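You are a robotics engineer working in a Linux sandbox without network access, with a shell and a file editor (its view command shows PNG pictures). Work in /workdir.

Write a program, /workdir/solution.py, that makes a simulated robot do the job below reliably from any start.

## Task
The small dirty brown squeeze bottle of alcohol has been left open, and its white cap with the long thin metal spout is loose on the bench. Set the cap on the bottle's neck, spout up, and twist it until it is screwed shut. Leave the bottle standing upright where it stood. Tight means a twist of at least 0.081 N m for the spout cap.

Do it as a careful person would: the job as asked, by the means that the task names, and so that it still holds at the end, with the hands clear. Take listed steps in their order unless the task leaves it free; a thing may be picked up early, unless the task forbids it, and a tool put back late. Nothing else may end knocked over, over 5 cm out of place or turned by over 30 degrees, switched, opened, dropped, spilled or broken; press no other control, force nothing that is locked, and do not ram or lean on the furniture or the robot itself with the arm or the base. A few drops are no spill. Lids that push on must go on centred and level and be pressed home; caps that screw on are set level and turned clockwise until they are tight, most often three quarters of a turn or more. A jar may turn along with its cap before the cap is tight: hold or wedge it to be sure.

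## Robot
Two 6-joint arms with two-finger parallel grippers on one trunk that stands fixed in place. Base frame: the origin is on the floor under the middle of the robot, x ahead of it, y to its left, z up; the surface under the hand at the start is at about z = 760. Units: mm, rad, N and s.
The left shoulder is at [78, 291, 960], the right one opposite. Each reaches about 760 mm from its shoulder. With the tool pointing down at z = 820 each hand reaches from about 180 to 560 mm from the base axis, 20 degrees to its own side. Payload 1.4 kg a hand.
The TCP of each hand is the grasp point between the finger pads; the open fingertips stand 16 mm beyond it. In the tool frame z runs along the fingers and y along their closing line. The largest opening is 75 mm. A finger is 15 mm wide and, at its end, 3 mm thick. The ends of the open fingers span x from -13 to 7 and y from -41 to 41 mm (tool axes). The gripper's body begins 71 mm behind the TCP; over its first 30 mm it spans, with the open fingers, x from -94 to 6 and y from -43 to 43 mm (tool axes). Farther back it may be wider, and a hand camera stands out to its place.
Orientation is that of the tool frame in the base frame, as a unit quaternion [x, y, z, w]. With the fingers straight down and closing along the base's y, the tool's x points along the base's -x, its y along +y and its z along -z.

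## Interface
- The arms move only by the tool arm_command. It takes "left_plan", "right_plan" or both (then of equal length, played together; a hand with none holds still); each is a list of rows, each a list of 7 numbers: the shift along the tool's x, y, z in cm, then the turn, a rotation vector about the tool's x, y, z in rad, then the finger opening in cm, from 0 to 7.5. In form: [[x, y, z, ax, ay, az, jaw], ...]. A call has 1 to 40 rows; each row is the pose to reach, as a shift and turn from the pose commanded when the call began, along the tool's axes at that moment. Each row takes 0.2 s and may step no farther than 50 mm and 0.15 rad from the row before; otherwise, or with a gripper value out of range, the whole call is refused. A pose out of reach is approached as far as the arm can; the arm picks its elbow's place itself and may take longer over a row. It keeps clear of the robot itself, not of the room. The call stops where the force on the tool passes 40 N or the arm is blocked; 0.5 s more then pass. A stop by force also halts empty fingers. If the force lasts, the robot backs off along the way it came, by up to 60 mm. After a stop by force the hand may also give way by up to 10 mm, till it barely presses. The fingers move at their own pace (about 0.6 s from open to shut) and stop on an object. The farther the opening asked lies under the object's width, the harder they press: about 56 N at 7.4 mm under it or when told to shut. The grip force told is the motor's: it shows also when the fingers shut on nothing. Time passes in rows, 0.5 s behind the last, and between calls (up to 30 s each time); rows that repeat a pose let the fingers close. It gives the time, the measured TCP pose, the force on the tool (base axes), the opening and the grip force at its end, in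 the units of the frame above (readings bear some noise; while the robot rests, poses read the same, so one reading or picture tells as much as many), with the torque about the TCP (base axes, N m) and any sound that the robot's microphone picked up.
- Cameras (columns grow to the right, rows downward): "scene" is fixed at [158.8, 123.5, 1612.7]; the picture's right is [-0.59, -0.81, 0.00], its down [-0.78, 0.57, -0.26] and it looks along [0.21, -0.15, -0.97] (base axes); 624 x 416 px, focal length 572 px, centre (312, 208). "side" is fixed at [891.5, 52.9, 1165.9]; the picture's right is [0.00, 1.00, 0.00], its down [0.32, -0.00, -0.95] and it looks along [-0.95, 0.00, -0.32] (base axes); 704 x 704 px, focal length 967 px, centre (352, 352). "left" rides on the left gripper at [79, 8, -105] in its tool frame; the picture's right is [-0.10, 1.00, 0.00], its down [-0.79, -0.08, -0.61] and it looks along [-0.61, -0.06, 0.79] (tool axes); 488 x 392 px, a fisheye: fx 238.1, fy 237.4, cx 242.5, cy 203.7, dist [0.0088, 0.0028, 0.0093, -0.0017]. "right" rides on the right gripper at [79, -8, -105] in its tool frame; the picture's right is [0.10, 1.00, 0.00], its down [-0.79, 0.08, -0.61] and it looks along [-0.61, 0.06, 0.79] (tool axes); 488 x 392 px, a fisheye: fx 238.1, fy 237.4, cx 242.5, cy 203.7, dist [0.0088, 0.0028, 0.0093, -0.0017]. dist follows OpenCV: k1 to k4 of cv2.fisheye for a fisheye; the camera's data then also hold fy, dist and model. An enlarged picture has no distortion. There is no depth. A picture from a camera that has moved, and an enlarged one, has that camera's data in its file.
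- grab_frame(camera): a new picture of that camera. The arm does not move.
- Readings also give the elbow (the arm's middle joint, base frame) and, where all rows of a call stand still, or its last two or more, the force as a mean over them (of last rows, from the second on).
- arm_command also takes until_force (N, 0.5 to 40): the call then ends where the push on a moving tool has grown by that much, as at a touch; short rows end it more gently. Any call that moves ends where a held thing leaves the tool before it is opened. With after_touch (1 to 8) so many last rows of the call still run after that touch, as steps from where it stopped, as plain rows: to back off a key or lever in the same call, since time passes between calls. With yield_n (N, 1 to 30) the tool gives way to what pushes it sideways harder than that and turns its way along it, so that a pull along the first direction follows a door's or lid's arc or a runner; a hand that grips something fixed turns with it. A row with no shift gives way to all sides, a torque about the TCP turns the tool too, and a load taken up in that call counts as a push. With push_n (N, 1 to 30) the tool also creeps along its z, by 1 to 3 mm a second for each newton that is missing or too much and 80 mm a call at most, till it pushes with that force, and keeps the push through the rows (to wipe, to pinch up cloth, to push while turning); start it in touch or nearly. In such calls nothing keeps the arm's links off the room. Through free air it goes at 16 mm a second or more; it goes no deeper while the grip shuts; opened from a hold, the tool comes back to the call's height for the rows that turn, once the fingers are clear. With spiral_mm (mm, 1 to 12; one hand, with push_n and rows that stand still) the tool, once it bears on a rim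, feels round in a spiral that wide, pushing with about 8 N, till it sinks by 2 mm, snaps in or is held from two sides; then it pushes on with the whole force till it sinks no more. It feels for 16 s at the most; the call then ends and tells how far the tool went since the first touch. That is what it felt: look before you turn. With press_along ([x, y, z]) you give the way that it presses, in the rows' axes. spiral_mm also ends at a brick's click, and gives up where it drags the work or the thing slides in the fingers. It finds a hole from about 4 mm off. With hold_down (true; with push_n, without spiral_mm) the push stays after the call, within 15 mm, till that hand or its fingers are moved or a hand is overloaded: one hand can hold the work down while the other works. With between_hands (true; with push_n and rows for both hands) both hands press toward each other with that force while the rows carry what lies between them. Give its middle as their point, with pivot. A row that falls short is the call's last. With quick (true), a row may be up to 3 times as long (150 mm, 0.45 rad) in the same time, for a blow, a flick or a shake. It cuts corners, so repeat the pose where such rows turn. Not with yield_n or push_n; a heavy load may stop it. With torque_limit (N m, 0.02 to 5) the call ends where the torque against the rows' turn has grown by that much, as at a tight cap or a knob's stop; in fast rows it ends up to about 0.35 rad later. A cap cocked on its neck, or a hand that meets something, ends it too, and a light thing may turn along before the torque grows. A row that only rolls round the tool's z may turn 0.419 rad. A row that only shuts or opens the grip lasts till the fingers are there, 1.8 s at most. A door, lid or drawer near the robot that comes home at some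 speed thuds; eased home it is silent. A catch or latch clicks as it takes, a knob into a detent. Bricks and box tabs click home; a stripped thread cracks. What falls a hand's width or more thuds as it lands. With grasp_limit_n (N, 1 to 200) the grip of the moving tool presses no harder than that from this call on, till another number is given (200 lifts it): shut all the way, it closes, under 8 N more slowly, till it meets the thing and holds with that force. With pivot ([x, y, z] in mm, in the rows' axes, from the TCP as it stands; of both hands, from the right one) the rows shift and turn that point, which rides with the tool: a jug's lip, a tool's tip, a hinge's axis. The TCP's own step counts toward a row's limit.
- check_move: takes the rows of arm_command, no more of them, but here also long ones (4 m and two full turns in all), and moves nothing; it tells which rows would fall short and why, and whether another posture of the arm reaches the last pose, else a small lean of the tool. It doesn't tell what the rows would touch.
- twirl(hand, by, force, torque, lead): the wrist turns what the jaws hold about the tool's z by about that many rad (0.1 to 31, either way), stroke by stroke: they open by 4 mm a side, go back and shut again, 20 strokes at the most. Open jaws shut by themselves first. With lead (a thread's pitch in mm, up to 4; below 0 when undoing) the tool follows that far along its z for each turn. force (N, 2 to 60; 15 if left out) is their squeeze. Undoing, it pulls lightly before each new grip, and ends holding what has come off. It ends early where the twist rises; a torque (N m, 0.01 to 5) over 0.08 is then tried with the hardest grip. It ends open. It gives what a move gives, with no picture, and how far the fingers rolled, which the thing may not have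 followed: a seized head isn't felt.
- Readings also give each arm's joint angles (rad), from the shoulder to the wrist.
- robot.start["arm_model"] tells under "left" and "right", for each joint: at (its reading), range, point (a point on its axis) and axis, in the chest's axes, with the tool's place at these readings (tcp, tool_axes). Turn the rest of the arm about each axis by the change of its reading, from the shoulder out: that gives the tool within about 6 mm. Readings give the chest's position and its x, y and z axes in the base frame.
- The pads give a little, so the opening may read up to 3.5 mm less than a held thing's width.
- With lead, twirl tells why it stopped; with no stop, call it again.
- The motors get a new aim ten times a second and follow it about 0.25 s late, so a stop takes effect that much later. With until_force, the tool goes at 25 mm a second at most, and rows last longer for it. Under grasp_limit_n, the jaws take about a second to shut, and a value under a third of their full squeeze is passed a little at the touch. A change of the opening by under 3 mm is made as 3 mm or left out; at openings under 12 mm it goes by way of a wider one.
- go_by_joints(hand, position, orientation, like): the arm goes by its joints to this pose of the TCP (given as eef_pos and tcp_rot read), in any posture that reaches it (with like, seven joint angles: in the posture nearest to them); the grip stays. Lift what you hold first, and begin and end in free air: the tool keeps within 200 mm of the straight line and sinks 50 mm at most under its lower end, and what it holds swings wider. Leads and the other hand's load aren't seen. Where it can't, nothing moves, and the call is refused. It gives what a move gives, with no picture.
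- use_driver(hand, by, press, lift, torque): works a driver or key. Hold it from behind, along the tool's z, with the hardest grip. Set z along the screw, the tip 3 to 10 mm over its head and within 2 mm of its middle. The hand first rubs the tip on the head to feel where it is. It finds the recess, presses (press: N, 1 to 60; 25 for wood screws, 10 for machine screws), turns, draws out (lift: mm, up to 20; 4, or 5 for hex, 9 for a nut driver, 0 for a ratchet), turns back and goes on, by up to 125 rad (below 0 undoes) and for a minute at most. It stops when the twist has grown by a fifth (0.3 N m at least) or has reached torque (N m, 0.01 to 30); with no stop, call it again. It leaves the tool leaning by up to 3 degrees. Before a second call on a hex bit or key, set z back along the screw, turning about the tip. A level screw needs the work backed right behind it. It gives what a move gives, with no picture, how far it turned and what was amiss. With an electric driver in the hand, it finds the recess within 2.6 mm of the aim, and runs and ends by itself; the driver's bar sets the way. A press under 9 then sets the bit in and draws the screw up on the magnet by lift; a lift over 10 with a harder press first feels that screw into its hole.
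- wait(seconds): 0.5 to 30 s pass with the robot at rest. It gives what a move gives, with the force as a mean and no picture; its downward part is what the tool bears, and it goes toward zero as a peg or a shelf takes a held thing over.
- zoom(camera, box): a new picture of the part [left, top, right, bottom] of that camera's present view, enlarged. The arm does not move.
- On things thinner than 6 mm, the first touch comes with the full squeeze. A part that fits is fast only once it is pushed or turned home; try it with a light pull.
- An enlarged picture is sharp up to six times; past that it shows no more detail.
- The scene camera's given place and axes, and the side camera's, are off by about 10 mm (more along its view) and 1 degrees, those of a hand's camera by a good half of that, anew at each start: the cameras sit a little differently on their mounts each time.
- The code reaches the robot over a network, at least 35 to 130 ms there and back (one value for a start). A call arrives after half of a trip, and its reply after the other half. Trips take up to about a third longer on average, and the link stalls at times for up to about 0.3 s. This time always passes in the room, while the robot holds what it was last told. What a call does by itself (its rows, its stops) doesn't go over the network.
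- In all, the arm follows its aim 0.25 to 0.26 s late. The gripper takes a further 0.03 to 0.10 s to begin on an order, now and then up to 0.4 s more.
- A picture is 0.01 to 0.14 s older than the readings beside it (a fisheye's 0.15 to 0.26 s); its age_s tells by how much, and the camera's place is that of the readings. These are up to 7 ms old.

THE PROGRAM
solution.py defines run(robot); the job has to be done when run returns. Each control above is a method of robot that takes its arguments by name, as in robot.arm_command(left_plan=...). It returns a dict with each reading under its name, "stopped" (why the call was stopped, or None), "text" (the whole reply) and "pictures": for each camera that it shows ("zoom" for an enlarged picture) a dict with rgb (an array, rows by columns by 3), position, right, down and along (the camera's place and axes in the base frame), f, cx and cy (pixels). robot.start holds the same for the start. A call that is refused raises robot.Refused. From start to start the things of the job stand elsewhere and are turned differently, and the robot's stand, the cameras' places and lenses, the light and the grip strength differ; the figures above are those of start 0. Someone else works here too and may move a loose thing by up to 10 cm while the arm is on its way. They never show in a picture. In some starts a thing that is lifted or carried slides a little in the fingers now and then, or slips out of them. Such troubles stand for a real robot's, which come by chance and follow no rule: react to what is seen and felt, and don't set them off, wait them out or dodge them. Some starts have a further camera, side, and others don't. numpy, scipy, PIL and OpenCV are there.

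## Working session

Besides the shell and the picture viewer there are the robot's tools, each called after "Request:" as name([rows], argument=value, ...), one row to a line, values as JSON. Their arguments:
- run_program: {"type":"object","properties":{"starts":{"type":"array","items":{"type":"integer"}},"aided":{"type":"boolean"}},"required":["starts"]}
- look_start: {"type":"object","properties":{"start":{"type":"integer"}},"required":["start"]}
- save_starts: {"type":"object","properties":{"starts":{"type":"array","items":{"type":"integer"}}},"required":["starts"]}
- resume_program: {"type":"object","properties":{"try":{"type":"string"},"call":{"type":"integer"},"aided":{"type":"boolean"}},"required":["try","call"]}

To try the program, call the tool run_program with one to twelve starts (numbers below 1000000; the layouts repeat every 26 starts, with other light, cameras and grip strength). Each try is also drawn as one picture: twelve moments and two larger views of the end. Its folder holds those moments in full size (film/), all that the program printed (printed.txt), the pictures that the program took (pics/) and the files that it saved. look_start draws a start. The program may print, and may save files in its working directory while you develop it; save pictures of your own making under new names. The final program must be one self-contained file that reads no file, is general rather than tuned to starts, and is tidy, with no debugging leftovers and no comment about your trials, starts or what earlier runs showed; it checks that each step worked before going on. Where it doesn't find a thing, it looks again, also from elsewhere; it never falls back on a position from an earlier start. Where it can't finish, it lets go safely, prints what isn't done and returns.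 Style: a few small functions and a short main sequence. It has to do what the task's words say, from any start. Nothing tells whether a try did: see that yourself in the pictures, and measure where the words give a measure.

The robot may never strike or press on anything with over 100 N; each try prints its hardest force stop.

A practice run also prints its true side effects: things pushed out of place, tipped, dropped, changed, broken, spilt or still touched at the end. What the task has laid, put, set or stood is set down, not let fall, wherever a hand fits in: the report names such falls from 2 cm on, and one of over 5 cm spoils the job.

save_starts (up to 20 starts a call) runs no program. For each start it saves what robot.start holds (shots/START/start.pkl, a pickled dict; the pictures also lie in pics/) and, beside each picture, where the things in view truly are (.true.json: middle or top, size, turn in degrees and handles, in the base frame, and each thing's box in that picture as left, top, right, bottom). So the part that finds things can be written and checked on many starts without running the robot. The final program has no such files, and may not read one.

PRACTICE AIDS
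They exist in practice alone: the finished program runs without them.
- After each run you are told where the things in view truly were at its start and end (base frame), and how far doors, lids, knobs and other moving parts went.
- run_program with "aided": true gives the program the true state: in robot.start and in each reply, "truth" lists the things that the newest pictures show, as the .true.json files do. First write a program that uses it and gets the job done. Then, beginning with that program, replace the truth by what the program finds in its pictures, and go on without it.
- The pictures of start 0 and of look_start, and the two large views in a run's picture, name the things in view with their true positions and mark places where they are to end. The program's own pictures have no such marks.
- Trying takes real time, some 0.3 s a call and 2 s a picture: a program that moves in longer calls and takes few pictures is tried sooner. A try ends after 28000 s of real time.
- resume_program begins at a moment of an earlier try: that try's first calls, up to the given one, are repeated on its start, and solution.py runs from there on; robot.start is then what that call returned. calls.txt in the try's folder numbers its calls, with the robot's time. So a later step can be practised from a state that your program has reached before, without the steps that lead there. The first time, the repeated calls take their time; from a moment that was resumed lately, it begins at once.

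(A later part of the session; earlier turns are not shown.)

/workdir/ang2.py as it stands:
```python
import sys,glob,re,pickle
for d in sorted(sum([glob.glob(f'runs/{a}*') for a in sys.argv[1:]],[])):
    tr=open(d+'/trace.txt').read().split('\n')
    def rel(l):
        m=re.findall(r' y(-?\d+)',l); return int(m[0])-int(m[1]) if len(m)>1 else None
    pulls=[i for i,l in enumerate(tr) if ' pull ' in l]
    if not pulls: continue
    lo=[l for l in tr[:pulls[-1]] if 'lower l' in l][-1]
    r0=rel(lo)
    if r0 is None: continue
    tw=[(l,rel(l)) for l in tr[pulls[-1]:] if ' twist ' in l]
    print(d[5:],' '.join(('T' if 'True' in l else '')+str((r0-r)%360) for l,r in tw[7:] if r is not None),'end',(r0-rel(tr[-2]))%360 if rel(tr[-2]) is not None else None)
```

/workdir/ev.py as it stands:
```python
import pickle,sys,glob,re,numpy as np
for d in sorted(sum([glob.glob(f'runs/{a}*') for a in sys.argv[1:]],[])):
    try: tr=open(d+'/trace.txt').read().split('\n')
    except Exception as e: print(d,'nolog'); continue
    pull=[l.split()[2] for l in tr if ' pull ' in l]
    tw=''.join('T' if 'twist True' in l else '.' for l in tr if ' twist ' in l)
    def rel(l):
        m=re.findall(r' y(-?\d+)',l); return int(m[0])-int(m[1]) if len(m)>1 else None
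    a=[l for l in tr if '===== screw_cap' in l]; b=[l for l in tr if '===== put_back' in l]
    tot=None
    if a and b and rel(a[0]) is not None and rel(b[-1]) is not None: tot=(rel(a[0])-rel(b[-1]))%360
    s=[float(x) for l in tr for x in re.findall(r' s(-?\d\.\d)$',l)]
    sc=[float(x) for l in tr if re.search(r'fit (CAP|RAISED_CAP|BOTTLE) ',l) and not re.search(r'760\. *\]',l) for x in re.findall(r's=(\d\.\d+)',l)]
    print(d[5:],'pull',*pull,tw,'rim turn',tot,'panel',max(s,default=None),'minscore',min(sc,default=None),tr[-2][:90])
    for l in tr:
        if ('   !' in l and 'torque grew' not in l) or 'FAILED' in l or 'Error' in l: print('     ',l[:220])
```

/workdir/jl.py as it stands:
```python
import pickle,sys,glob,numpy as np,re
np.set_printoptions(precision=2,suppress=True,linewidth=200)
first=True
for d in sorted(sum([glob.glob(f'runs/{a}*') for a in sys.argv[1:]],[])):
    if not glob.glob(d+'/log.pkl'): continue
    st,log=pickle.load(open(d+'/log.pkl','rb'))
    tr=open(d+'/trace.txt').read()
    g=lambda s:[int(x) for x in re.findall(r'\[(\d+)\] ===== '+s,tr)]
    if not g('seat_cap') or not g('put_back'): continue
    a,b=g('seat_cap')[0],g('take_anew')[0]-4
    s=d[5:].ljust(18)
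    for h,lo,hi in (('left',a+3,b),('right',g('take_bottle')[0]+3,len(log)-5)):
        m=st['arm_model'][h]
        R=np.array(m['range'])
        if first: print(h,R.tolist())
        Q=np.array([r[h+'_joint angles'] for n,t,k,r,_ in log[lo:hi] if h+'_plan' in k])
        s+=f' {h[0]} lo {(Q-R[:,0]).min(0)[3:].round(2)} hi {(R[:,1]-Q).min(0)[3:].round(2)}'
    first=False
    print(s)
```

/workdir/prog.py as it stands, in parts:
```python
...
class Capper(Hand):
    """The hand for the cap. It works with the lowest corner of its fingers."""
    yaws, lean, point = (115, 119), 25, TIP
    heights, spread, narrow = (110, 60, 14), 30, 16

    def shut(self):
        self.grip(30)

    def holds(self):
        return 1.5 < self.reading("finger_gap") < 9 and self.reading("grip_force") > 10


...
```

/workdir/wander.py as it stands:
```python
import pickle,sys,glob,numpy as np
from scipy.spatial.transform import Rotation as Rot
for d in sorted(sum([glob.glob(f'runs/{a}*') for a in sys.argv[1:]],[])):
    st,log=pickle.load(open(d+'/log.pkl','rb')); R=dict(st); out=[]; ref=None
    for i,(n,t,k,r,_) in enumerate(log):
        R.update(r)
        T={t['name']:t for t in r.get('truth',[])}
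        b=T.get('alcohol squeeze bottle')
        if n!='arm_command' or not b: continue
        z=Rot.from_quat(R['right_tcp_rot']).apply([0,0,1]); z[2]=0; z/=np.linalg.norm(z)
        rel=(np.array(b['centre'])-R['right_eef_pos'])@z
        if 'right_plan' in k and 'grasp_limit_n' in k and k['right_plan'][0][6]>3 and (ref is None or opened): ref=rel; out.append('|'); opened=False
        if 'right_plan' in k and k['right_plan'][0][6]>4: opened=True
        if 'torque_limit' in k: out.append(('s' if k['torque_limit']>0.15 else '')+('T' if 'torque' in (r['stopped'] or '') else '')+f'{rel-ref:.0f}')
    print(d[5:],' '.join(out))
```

Request:
run_program(starts=[2083,2084,81,30,39,555019], aided=true)

```text
start 2083: the program ran to its end; ended at 356 s after 270 calls; force stops 0; side effects: none; picture: runs/062_start2083/film.png
truly, at the start (base frame, mm): alcohol squeeze bottle middle [464.0, -64.0, 802.0], turned -161.0 degrees; bottle side middle [451.0, -69.0, 797.0], slid to -0.0 (shut 0.0, open 5.0); spout cap middle [410.0, -40.0, 782.0], turned 90.0 degrees; three-wing screwdriver middle [597.0, 72.0, 822.0], turned 90.0 degrees; flat screwdriver middle [597.0, 48.0, 822.0], turned 90.0 degrees; star screwdriver middle [597.0, 24.0, 822.0], turned 90.0 degrees; screwdriver rack middle [595.0, 35.0, 794.0], turned 90.0 degrees; customer phone middle [632.0, -158.0, 764.0], turned 88.0 degrees; bottle cap middle [660.0, 165.0, 872.0], turned 30.0 degrees; customer phone middle [635.0, -245.0, 764.0], turned 92.0 degrees; replacement battery middle [635.0, -70.0, 762.0], turned 93.0 degrees; alcohol refill bottle middle [660.0, 165.0, 817.0], turned 30.0 degrees
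truly, at the end (base frame, mm): alcohol squeeze bottle middle [465.0, -63.0, 802.0], turned 179.0 degrees; spout cap middle [465.0, -63.0, 867.0], turned 155.0 degrees; bottle side middle [451.0, -63.0, 797.0], slid to -0.0 (shut 0.0, open 5.0); soldering iron middle [605.0, 333.0, 798.0], turned 90.0 degrees; iron rest middle [605.0, 360.0, 781.0], turned 90.0 degrees; bit case lid middle [632.0, -365.0, 780.0], turned to -0.0 degrees (shut 0.0, open 110.0); bit case middle [630.0, -365.0, 769.0], turned 90.0 degrees; solder reel middle [610.0, -470.0, 774.0], turned 110.0 degrees; customer phone middle [635.0, -245.0, 764.0], turned 92.0 degrees; soldering iron cord middle [604.0, 542.0, 764.0]; bottle cap middle [690.0, 245.0, 892.0], turned 30.0 degrees; bottle cap middle [660.0, 165.0, 872.0], turned 30.0 degrees; three-wing screwdriver middle [597.0, 72.0, 822.0], turned 90.0 degrees; customer phone middle [632.0, -158.0, 764.0], turned 88.0 degrees
truly, parts that move: bottle side slides from 0 (shut) to 5 (open) mm: -0 at the start, -0 to 2.6 on the way, -0 at the end; bit case lid turns from 0 (shut) to 110 (open) degrees: -0 at the start, -0 to -0 on the way, -0 at the end
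Done: the cap is screwed tight and the bottle stands where it stood.

start 2084: the program ran to its end; ended at 394 s after 294 calls; force stops 0; side effects: none; picture: runs/062_start2084/film.png
truly, at the start (base frame, mm): alcohol squeeze bottle middle [519.0, -34.0, 802.0], turned 1.0 degrees; spout cap middle [410.0, 10.0, 782.0], turned 90.0 degrees; flat screwdriver middle [597.0, 98.0, 822.0], turned 90.0 degrees; star screwdriver middle [597.0, 74.0, 822.0], turned 90.0 degrees; three-wing screwdriver middle [597.0, 122.0, 822.0], turned 90.0 degrees; screwdriver rack middle [595.0, 85.0, 794.0], turned 90.0 degrees; customer phone middle [632.0, -108.0, 764.0], turned 88.0 degrees; customer phone middle [635.0, -195.0, 764.0], turned 92.0 degrees; replacement battery middle [635.0, -20.0, 762.0], turned 93.0 degrees; bit case lid middle [632.0, -315.0, 780.0], turned to -0.0 degrees (shut 0.0, open 110.0); bottle cap middle [660.0, 215.0, 872.0], turned 30.0 degrees; bit case middle [630.0, -315.0, 769.0], turned 90.0 degrees
truly, at the end (base frame, mm): alcohol squeeze bottle middle [515.0, -35.0, 802.0], turned -9.0 degrees; solder reel middle [610.0, -420.0, 774.0], turned 110.0 degrees; bit case lid middle [632.0, -315.0, 780.0], turned to -0.0 degrees (shut 0.0, open 110.0); soldering iron middle [605.0, 383.0, 798.0], turned 90.0 degrees; bit case middle [630.0, -315.0, 769.0], turned 90.0 degrees; iron rest middle [605.0, 410.0, 781.0], turned 90.0 degrees; spout cap middle [515.0, -35.0, 867.0], turned 160.0 degrees; three-wing screwdriver middle [597.0, 122.0, 822.0], turned 90.0 degrees; bottle cap middle [660.0, 215.0, 872.0], turned 30.0 degrees; customer phone middle [635.0, -195.0, 764.0], turned 92.0 degrees; flat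 screwdriver middle [597.0, 98.0, 822.0], turned 90.0 degrees; bottle side middle [529.0, -37.0, 797.0], slid to -0.0 (shut 0.0, open 5.0); bottle cap middle [690.0, 295.0, 892.0], turned 30.0 degrees; star screwdriver middle [597.0, 74.0, 822.0], turned 90.0 degrees; alcohol refill bottle middle [660.0, 215.0, 817.0], turned 30.0 degrees; screwdriver rack middle [595.0, 85.0, 794.0], turned 90.0 degrees
truly, parts that move: bit case lid turns from 0 (shut) to 110 (open) degrees: -0 at the start, -0 to -0 on the way, -0 at the end; bottle side slides from 0 (shut) to 5 (open) mm: -0 at the start, -0 to 2.1 on the way, -0 at the end
Done: the cap is screwed tight and the bottle stands where it stood.

start 81: the program ran to its end; ended at 433 s after 310 calls; force stops 0; side effects: none; picture: runs/062_start81/film.png
truly, at the start (base frame, mm): alcohol squeeze bottle middle [464.0, -64.0, 802.0], turned -161.0 degrees; bottle side middle [451.0, -69.0, 797.0], slid to -0.0 (shut 0.0, open 5.0); spout cap middle [410.0, -40.0, 782.0], turned 90.0 degrees; three-wing screwdriver middle [597.0, 72.0, 822.0], turned 90.0 degrees; flat screwdriver middle [597.0, 48.0, 822.0], turned 90.0 degrees; star screwdriver middle [597.0, 24.0, 822.0], turned 90.0 degrees; screwdriver rack middle [595.0, 35.0, 794.0], turned 90.0 degrees; customer phone middle [632.0, -158.0, 764.0], turned 88.0 degrees; bottle cap middle [660.0, 165.0, 872.0], turned 30.0 degrees; customer phone middle [635.0, -245.0, 764.0], turned 92.0 degrees; replacement battery middle [635.0, -70.0, 762.0], turned 93.0 degrees
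truly, at the end (base frame, mm): alcohol squeeze bottle middle [463.0, -65.0, 802.0], turned 158.0 degrees; soldering iron middle [605.0, 333.0, 798.0], turned 90.0 degrees; spout cap middle [463.0, -65.0, 867.0], turned 135.0 degrees; iron rest middle [605.0, 360.0, 781.0], turned 90.0 degrees; bottle side middle [450.0, -60.0, 797.0], slid to -0.0 (shut 0.0, open 5.0); solder reel middle [610.0, -470.0, 774.0], turned 110.0 degrees; bit case lid middle [632.0, -365.0, 780.0], turned to -0.0 degrees (shut 0.0, open 110.0); three-wing screwdriver middle [597.0, 72.0, 822.0], turned 90.0 degrees; bit case middle [630.0, -365.0, 769.0], turned 90.0 degrees; bottle cap middle [660.0, 165.0, 872.0], turned 30.0 degrees; bottle cap middle [690.0, 245.0, 892.0], turned 30.0 degrees; flat screwdriver middle [597.0, 48.0, 822.0], turned 90.0 degrees; alcohol refill bottle middle [660.0, 165.0, 817.0], turned 30.0 degrees
truly, parts that move: bottle side slides from 0 (shut) to 5 (open) mm: -0 at the start, -0 to 2.4 on the way, -0 at the end; bit case lid turns from 0 (shut) to 110 (open) degrees: -0 at the start, -0 to -0 on the way, -0 at the end
Done: the cap is screwed tight and the bottle stands where it stood.

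start 30: the program ran to its end; ended at 390 s after 294 calls; force stops 0; side effects: none; picture: runs/062_start30/film.png
truly, at the start (base frame, mm): alcohol squeeze bottle middle [519.0, -34.0, 802.0], turned 1.0 degrees; spout cap middle [410.0, 10.0, 782.0], turned 90.0 degrees; bottle side middle [533.0, -34.0, 797.0], slid to -0.0 (shut 0.0, open 5.0); star screwdriver middle [597.0, 74.0, 822.0], turned 90.0 degrees; flat screwdriver middle [597.0, 98.0, 822.0], turned 90.0 degrees; three-wing screwdriver middle [597.0, 122.0, 822.0], turned 90.0 degrees; screwdriver rack middle [595.0, 85.0, 794.0], turned 90.0 degrees
truly, at the end (base frame, mm): alcohol squeeze bottle middle [519.0, -32.0, 802.0], turned -21.0 degrees; soldering iron middle [605.0, 383.0, 798.0], turned 90.0 degrees; solder reel middle [610.0, -420.0, 774.0], turned 110.0 degrees; iron rest middle [605.0, 410.0, 781.0], turned 90.0 degrees; bit case lid middle [631.0, -315.0, 780.0], turned to -0.0 degrees (shut 0.0, open 110.0); bit case middle [630.0, -315.0, 769.0], turned 90.0 degrees; three-wing screwdriver middle [597.0, 122.0, 822.0], turned 90.0 degrees; flat screwdriver middle [597.0, 98.0, 822.0], turned 90.0 degrees; spout cap middle [519.0, -32.0, 867.0], turned 145.0 degrees; bottle cap middle [660.0, 215.0, 872.0], turned 30.0 degrees; star screwdriver middle [597.0, 74.0, 822.0], turned 90.0 degrees; bottle cap middle [690.0, 295.0, 892.0], turned 30.0 degrees; alcohol refill bottle middle [660.0, 215.0, 817.0], turned 30.0 degrees; screwdriver rack middle [595.0, 85.0, 794.0], turned 90.0 degrees; customer phone middle [635.0, -195.0, 764.0], turned 92.0 degrees; bottle side middle [533.0, -37.0, 797.0], slid to -0.0 (shut 0.0, open 5.0)
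truly, parts that move: bottle side slides from 0 (shut) to 5 (open) mm: -0 at the start, -0 to 2.1 on the way, -0 at the end; bit case lid turns from 0 (shut) to 110 (open) degrees: -0 at the start, -0 to -0 on the way, -0 at the end
Done: the cap is screwed tight and the bottle stands where it stood.

start 39: the program ran to its end; ended at 336 s after 262 calls; force stops 0; side effects: none; picture: runs/062_start39/film.png
truly, at the start (base frame, mm): alcohol squeeze bottle middle [482.0, -54.0, 802.0], turned -73.0 degrees; bottle side middle [486.0, -67.0, 797.0], slid to -0.0 (shut 0.0, open 5.0); spout cap middle [460.0, 10.0, 782.0], turned 90.0 degrees; flat screwdriver middle [647.0, 98.0, 822.0], turned 90.0 degrees; star screwdriver middle [647.0, 74.0, 822.0], turned 90.0 degrees; three-wing screwdriver middle [647.0, 122.0, 822.0], turned 90.0 degrees; screwdriver rack middle [645.0, 85.0, 794.0], turned 90.0 degrees; customer phone middle [682.0, -108.0, 764.0], turned 88.0 degrees
truly, at the end (base frame, mm): alcohol squeeze bottle middle [481.0, -53.0, 802.0], turned -74.0 degrees; spout cap middle [481.0, -53.0, 867.0], turned 162.0 degrees; bottle side middle [485.0, -67.0, 797.0], slid to -0.0 (shut 0.0, open 5.0); soldering iron middle [655.0, 383.0, 798.0], turned 90.0 degrees; iron rest middle [655.0, 410.0, 781.0], turned 90.0 degrees
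truly, parts that move: bottle side slides from 0 (shut) to 5 (open) mm: -0 at the start, -0 to -0 on the way, -0 at the end; bit case lid turns from 0 (shut) to 110 (open) degrees: -0 at the start, -0 to -0 on the way, -0 at the end
Done: the cap is screwed tight and the bottle stands where it stood.

start 555019: the program ran to its end; ended at 339 s after 266 calls; force stops 0; side effects: none; picture: runs/062_start555019/film.png
truly, at the start (base frame, mm): alcohol squeeze bottle middle [448.0, -132.0, 802.0], turned -44.0 degrees; bottle side middle [458.0, -142.0, 797.0], slid to -0.0 (shut 0.0, open 5.0); spout cap middle [410.0, 10.0, 782.0], turned 90.0 degrees; star screwdriver middle [597.0, 74.0, 822.0], turned 90.0 degrees; flat screwdriver middle [597.0, 98.0, 822.0], turned 90.0 degrees; three-wing screwdriver middle [597.0, 122.0, 822.0], turned 90.0 degrees; bit case lid middle [631.0, -315.0, 780.0], turned to -0.0 degrees (shut 0.0, open 110.0); customer phone middle [635.0, -195.0, 764.0], turned 92.0 degrees; bit case middle [630.0, -315.0, 769.0], turned 90.0 degrees; screwdriver rack middle [595.0, 85.0, 794.0], turned 90.0 degrees; customer phone middle [632.0, -108.0, 764.0], turned 88.0 degrees; solder reel middle [610.0, -420.0, 774.0], turned 110.0 degrees; jar lid middle [725.0, -290.0, 832.0], turned 100.0 degrees; replacement battery middle [635.0, -20.0, 762.0], turned 93.0 degrees; bottle cap middle [660.0, 215.0, 872.0], turned 30.0 degrees
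truly, at the end (base frame, mm): alcohol squeeze bottle middle [448.0, -131.0, 802.0], turned -57.0 degrees; spout cap middle [448.0, -131.0, 867.0], turned 154.0 degrees; bottle side middle [456.0, -143.0, 797.0], slid to -0.0 (shut 0.0, open 5.0); iron rest middle [605.0, 410.0, 781.0], turned 90.0 degrees; solder reel middle [610.0, -420.0, 774.0], turned 110.0 degrees; bit case lid middle [631.0, -315.0, 780.0], turned to -0.0 degrees (shut 0.0, open 110.0); bit case middle [630.0, -315.0, 769.0], turned 90.0 degrees; three-wing screwdriver middle [597.0, 122.0, 822.0], turned 90.0 degrees; bottle cap middle [660.0, 215.0, 872.0], turned 30.0 degrees; bottle cap middle [690.0, 295.0, 892.0], turned 30.0 degrees; flat screwdriver middle [597.0, 98.0, 822.0], turned 90.0 degrees; alcohol refill bottle middle [660.0, 215.0, 817.0], turned 30.0 degrees; customer phone middle [635.0, -195.0, 764.0], turned 92.0 degrees
truly, parts that move: bottle side slides from 0 (shut) to 5 (open) mm: -0 at the start, -0 to 0.9 on the way, -0 at the end; bit case lid turns from 0 (shut) to 110 (open) degrees: -0 at the start, -0 to -0 on the way, -0 at the end
Done: the cap is screwed tight and the bottle stands where it stood.
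```

```bash
cd /workdir && cp prog.py solution.py && cp prog.py dev/prog_v10.py; for s in ev.py ang2.py wander.py jl.py slips2.py; do echo == $s; timeout 300 python3 $s 062 2>&1 | cut -c1-200 | head -40; done
```

```text
== ev.py
062_start2083 pull True .T........TT.TT rim turn 241 panel 2.6 minscore 0.48 [270] end | cap 465,-63,844 y155 t0 bot 465,-63,760 y179 t0 s-0.0 real 494
      [203]    ! ['heard: click'] | cap 403,98,852 y154 t3 bot 403,94,768 y179 t4 s2.6
062_start2084 pull True ........TT..TTT rim turn 243 panel 1.9 minscore 0.5 [294] end | cap 515,-35,844 y160 t0 bot 515,-35,760 y-9 t0 s-0.0 real 521
      [269]    ! ['stopped in row 6 (right hand): the held thing left the tool; the commanded pose is now the measured one'] | cap 453,38,849 y165 t1 bot 452,38,764 y-5 t1 s1.5
062_start30 pull True ........TT..TTT rim turn 243 panel 2.1 minscore 0.5 [294] end | cap 519,-32,844 y145 t0 bot 519,-32,760 y-21 t0 s-0.0 real 508
062_start39 pull True .........TTTT rim turn 241 panel -0.0 minscore 0.5 [262] end | cap 481,-53,844 y162 t0 bot 481,-53,760 y-74 t0 s-0.0 real 455
062_start555019 pull True ........TTTT rim turn 244 panel 0.9 minscore 0.55 [266] end | cap 448,-131,844 y154 t0 bot 448,-131,760 y-57 t0 s-0.0 real 465
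062_start81 pull True .........TT....T. rim turn 242 panel 2.4 minscore 0.49 [310] end | cap 463,-65,844 y135 t0 bot 463,-65,760 y158 t0 s-0.0 real 587
== ang2.py
062_start2083 253 271 T271 T270 272 T271 T271 end 271
062_start2084 T259 T262 271 270 T270 T270 T270 end 270
062_start30 T260 T262 267 271 T270 T270 T270 end 269
062_start39 259 T262 T263 T270 T271 end 270
062_start555019 T260 T263 T271 T270 end 271
062_start81 260 T263 T265 271 271 271 271 T270 271 end 271
== wander.py
062_start2083 | | T2 1 2 2 2 2 2 2 4 T3 T3 s4 sT2 sT3 |
062_start2084 | | 0 1 1 1 1 1 2 T2 T2 s0 s-1 sT0 | sT1 sT1 |
062_start30 | | -0 0 -0 0 0 0 -0 T0 T-0 s1 s-1 sT1 | sT0 sT0 |
062_start39 | | 1 2 2 1 1 2 2 2 T2 T2 sT1 sT1 |
062_start555019 | | 0 -0 0 0 0 0 1 T0 T0 sT1 sT2 |
062_start81 | | 1 2 2 2 2 3 3 3 T3 T3 s4 s5 s5 | s-3 sT-3 s-5 |
== jl.py
left [[-2.58309, 3.01942], [-1.53589, 2.05949], [0.0, 0.0], [0.03491, 3.05433], [-1.53589, 1.53589], [0.03491, 3.10669], [-2.05949, 2.05949]]
right [[-2.58309, 3.01942], [-1.53589, 2.05949], [0.0, 0.0], [0.03491, 3.05433], [-1.53589, 1.53589], [0.03491, 3.10669], [-2.05949, 2.05949]]
062_start2083      l lo [1.35 2.17 1.07 3.18] hi [1.13 0.37 1.93 0.37] r lo [1.   2.26 0.51 3.75] hi [1.6  0.65 2.43 0.24]
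062_start2084      l lo [1.33 2.23 1.09 3.27] hi [1.18 0.33 1.95 0.28] r lo [0.99 2.26 0.56 3.68] hi [1.83 0.62 2.43 0.32]
062_start30        l lo [1.31 2.22 1.1  3.27] hi [1.2  0.33 1.94 0.28] r lo [1.09 2.19 0.59 3.75] hi [1.75 0.71 2.42 0.24]
062_start39        l lo [1.18 2.29 1.1  3.2 ] hi [1.29 0.27 1.93 0.36] r lo [1.29 2.07 0.59 3.84] hi [1.56 0.85 2.41 0.21]
062_start555019    l lo [0.96 2.43 1.07 3.19] hi [1.44 0.07 1.97 0.36] r lo [1.44 1.94 0.64 3.69] hi [1.22 0.89 2.38 0.2 ]
062_start81        l lo [1.45 2.12 1.09 3.26] hi [1.07 0.45 1.94 0.26] r lo [1.01 2.34 0.5  3.67] hi [1.73 0.55 2.42 0.3 ]
== slips2.py
062_start81
   61 t83.1 jaw2.8 gap32.5 F7.4 fwd5.9 up-8.8 foot774 tilt0 None shut=False s2.0
   62 t85.0 jaw2.8 gap32.9 F9.5 fwd10.5 up-29.7 foot760 tilt2 None shut=False s1.6
   63 t86.8 jaw2.8 gap33.0 F10.6 fwd12.9 up-30.8 foot760 tilt1 None shut=False s1.5
   65 t88.6 jaw2.8 gap33.0 F10.4 fwd13.1 up-31.1 foot760 tilt1 None shut=False s1.5
```

```bash
cd /workdir && sed -i 's/yaws, lean, point = (115, 119), 25, TIP/yaws, lean, point = (117, 119), 25, TIP/' prog.py && grep -n "yaws" prog.py && cp prog.py solution.py && cp prog.py dev/prog_v10.py
```

```text
311:        yaw = np.interp(sideways(way - self.offset[:2]), (420, 550), self.yaws)
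470:    yaws, lean, point = (117, 119), 25, TIP
482:    yaws, lean, point = (-110, -119), 51, np.array([3.3, 0.0, -5.0])
```

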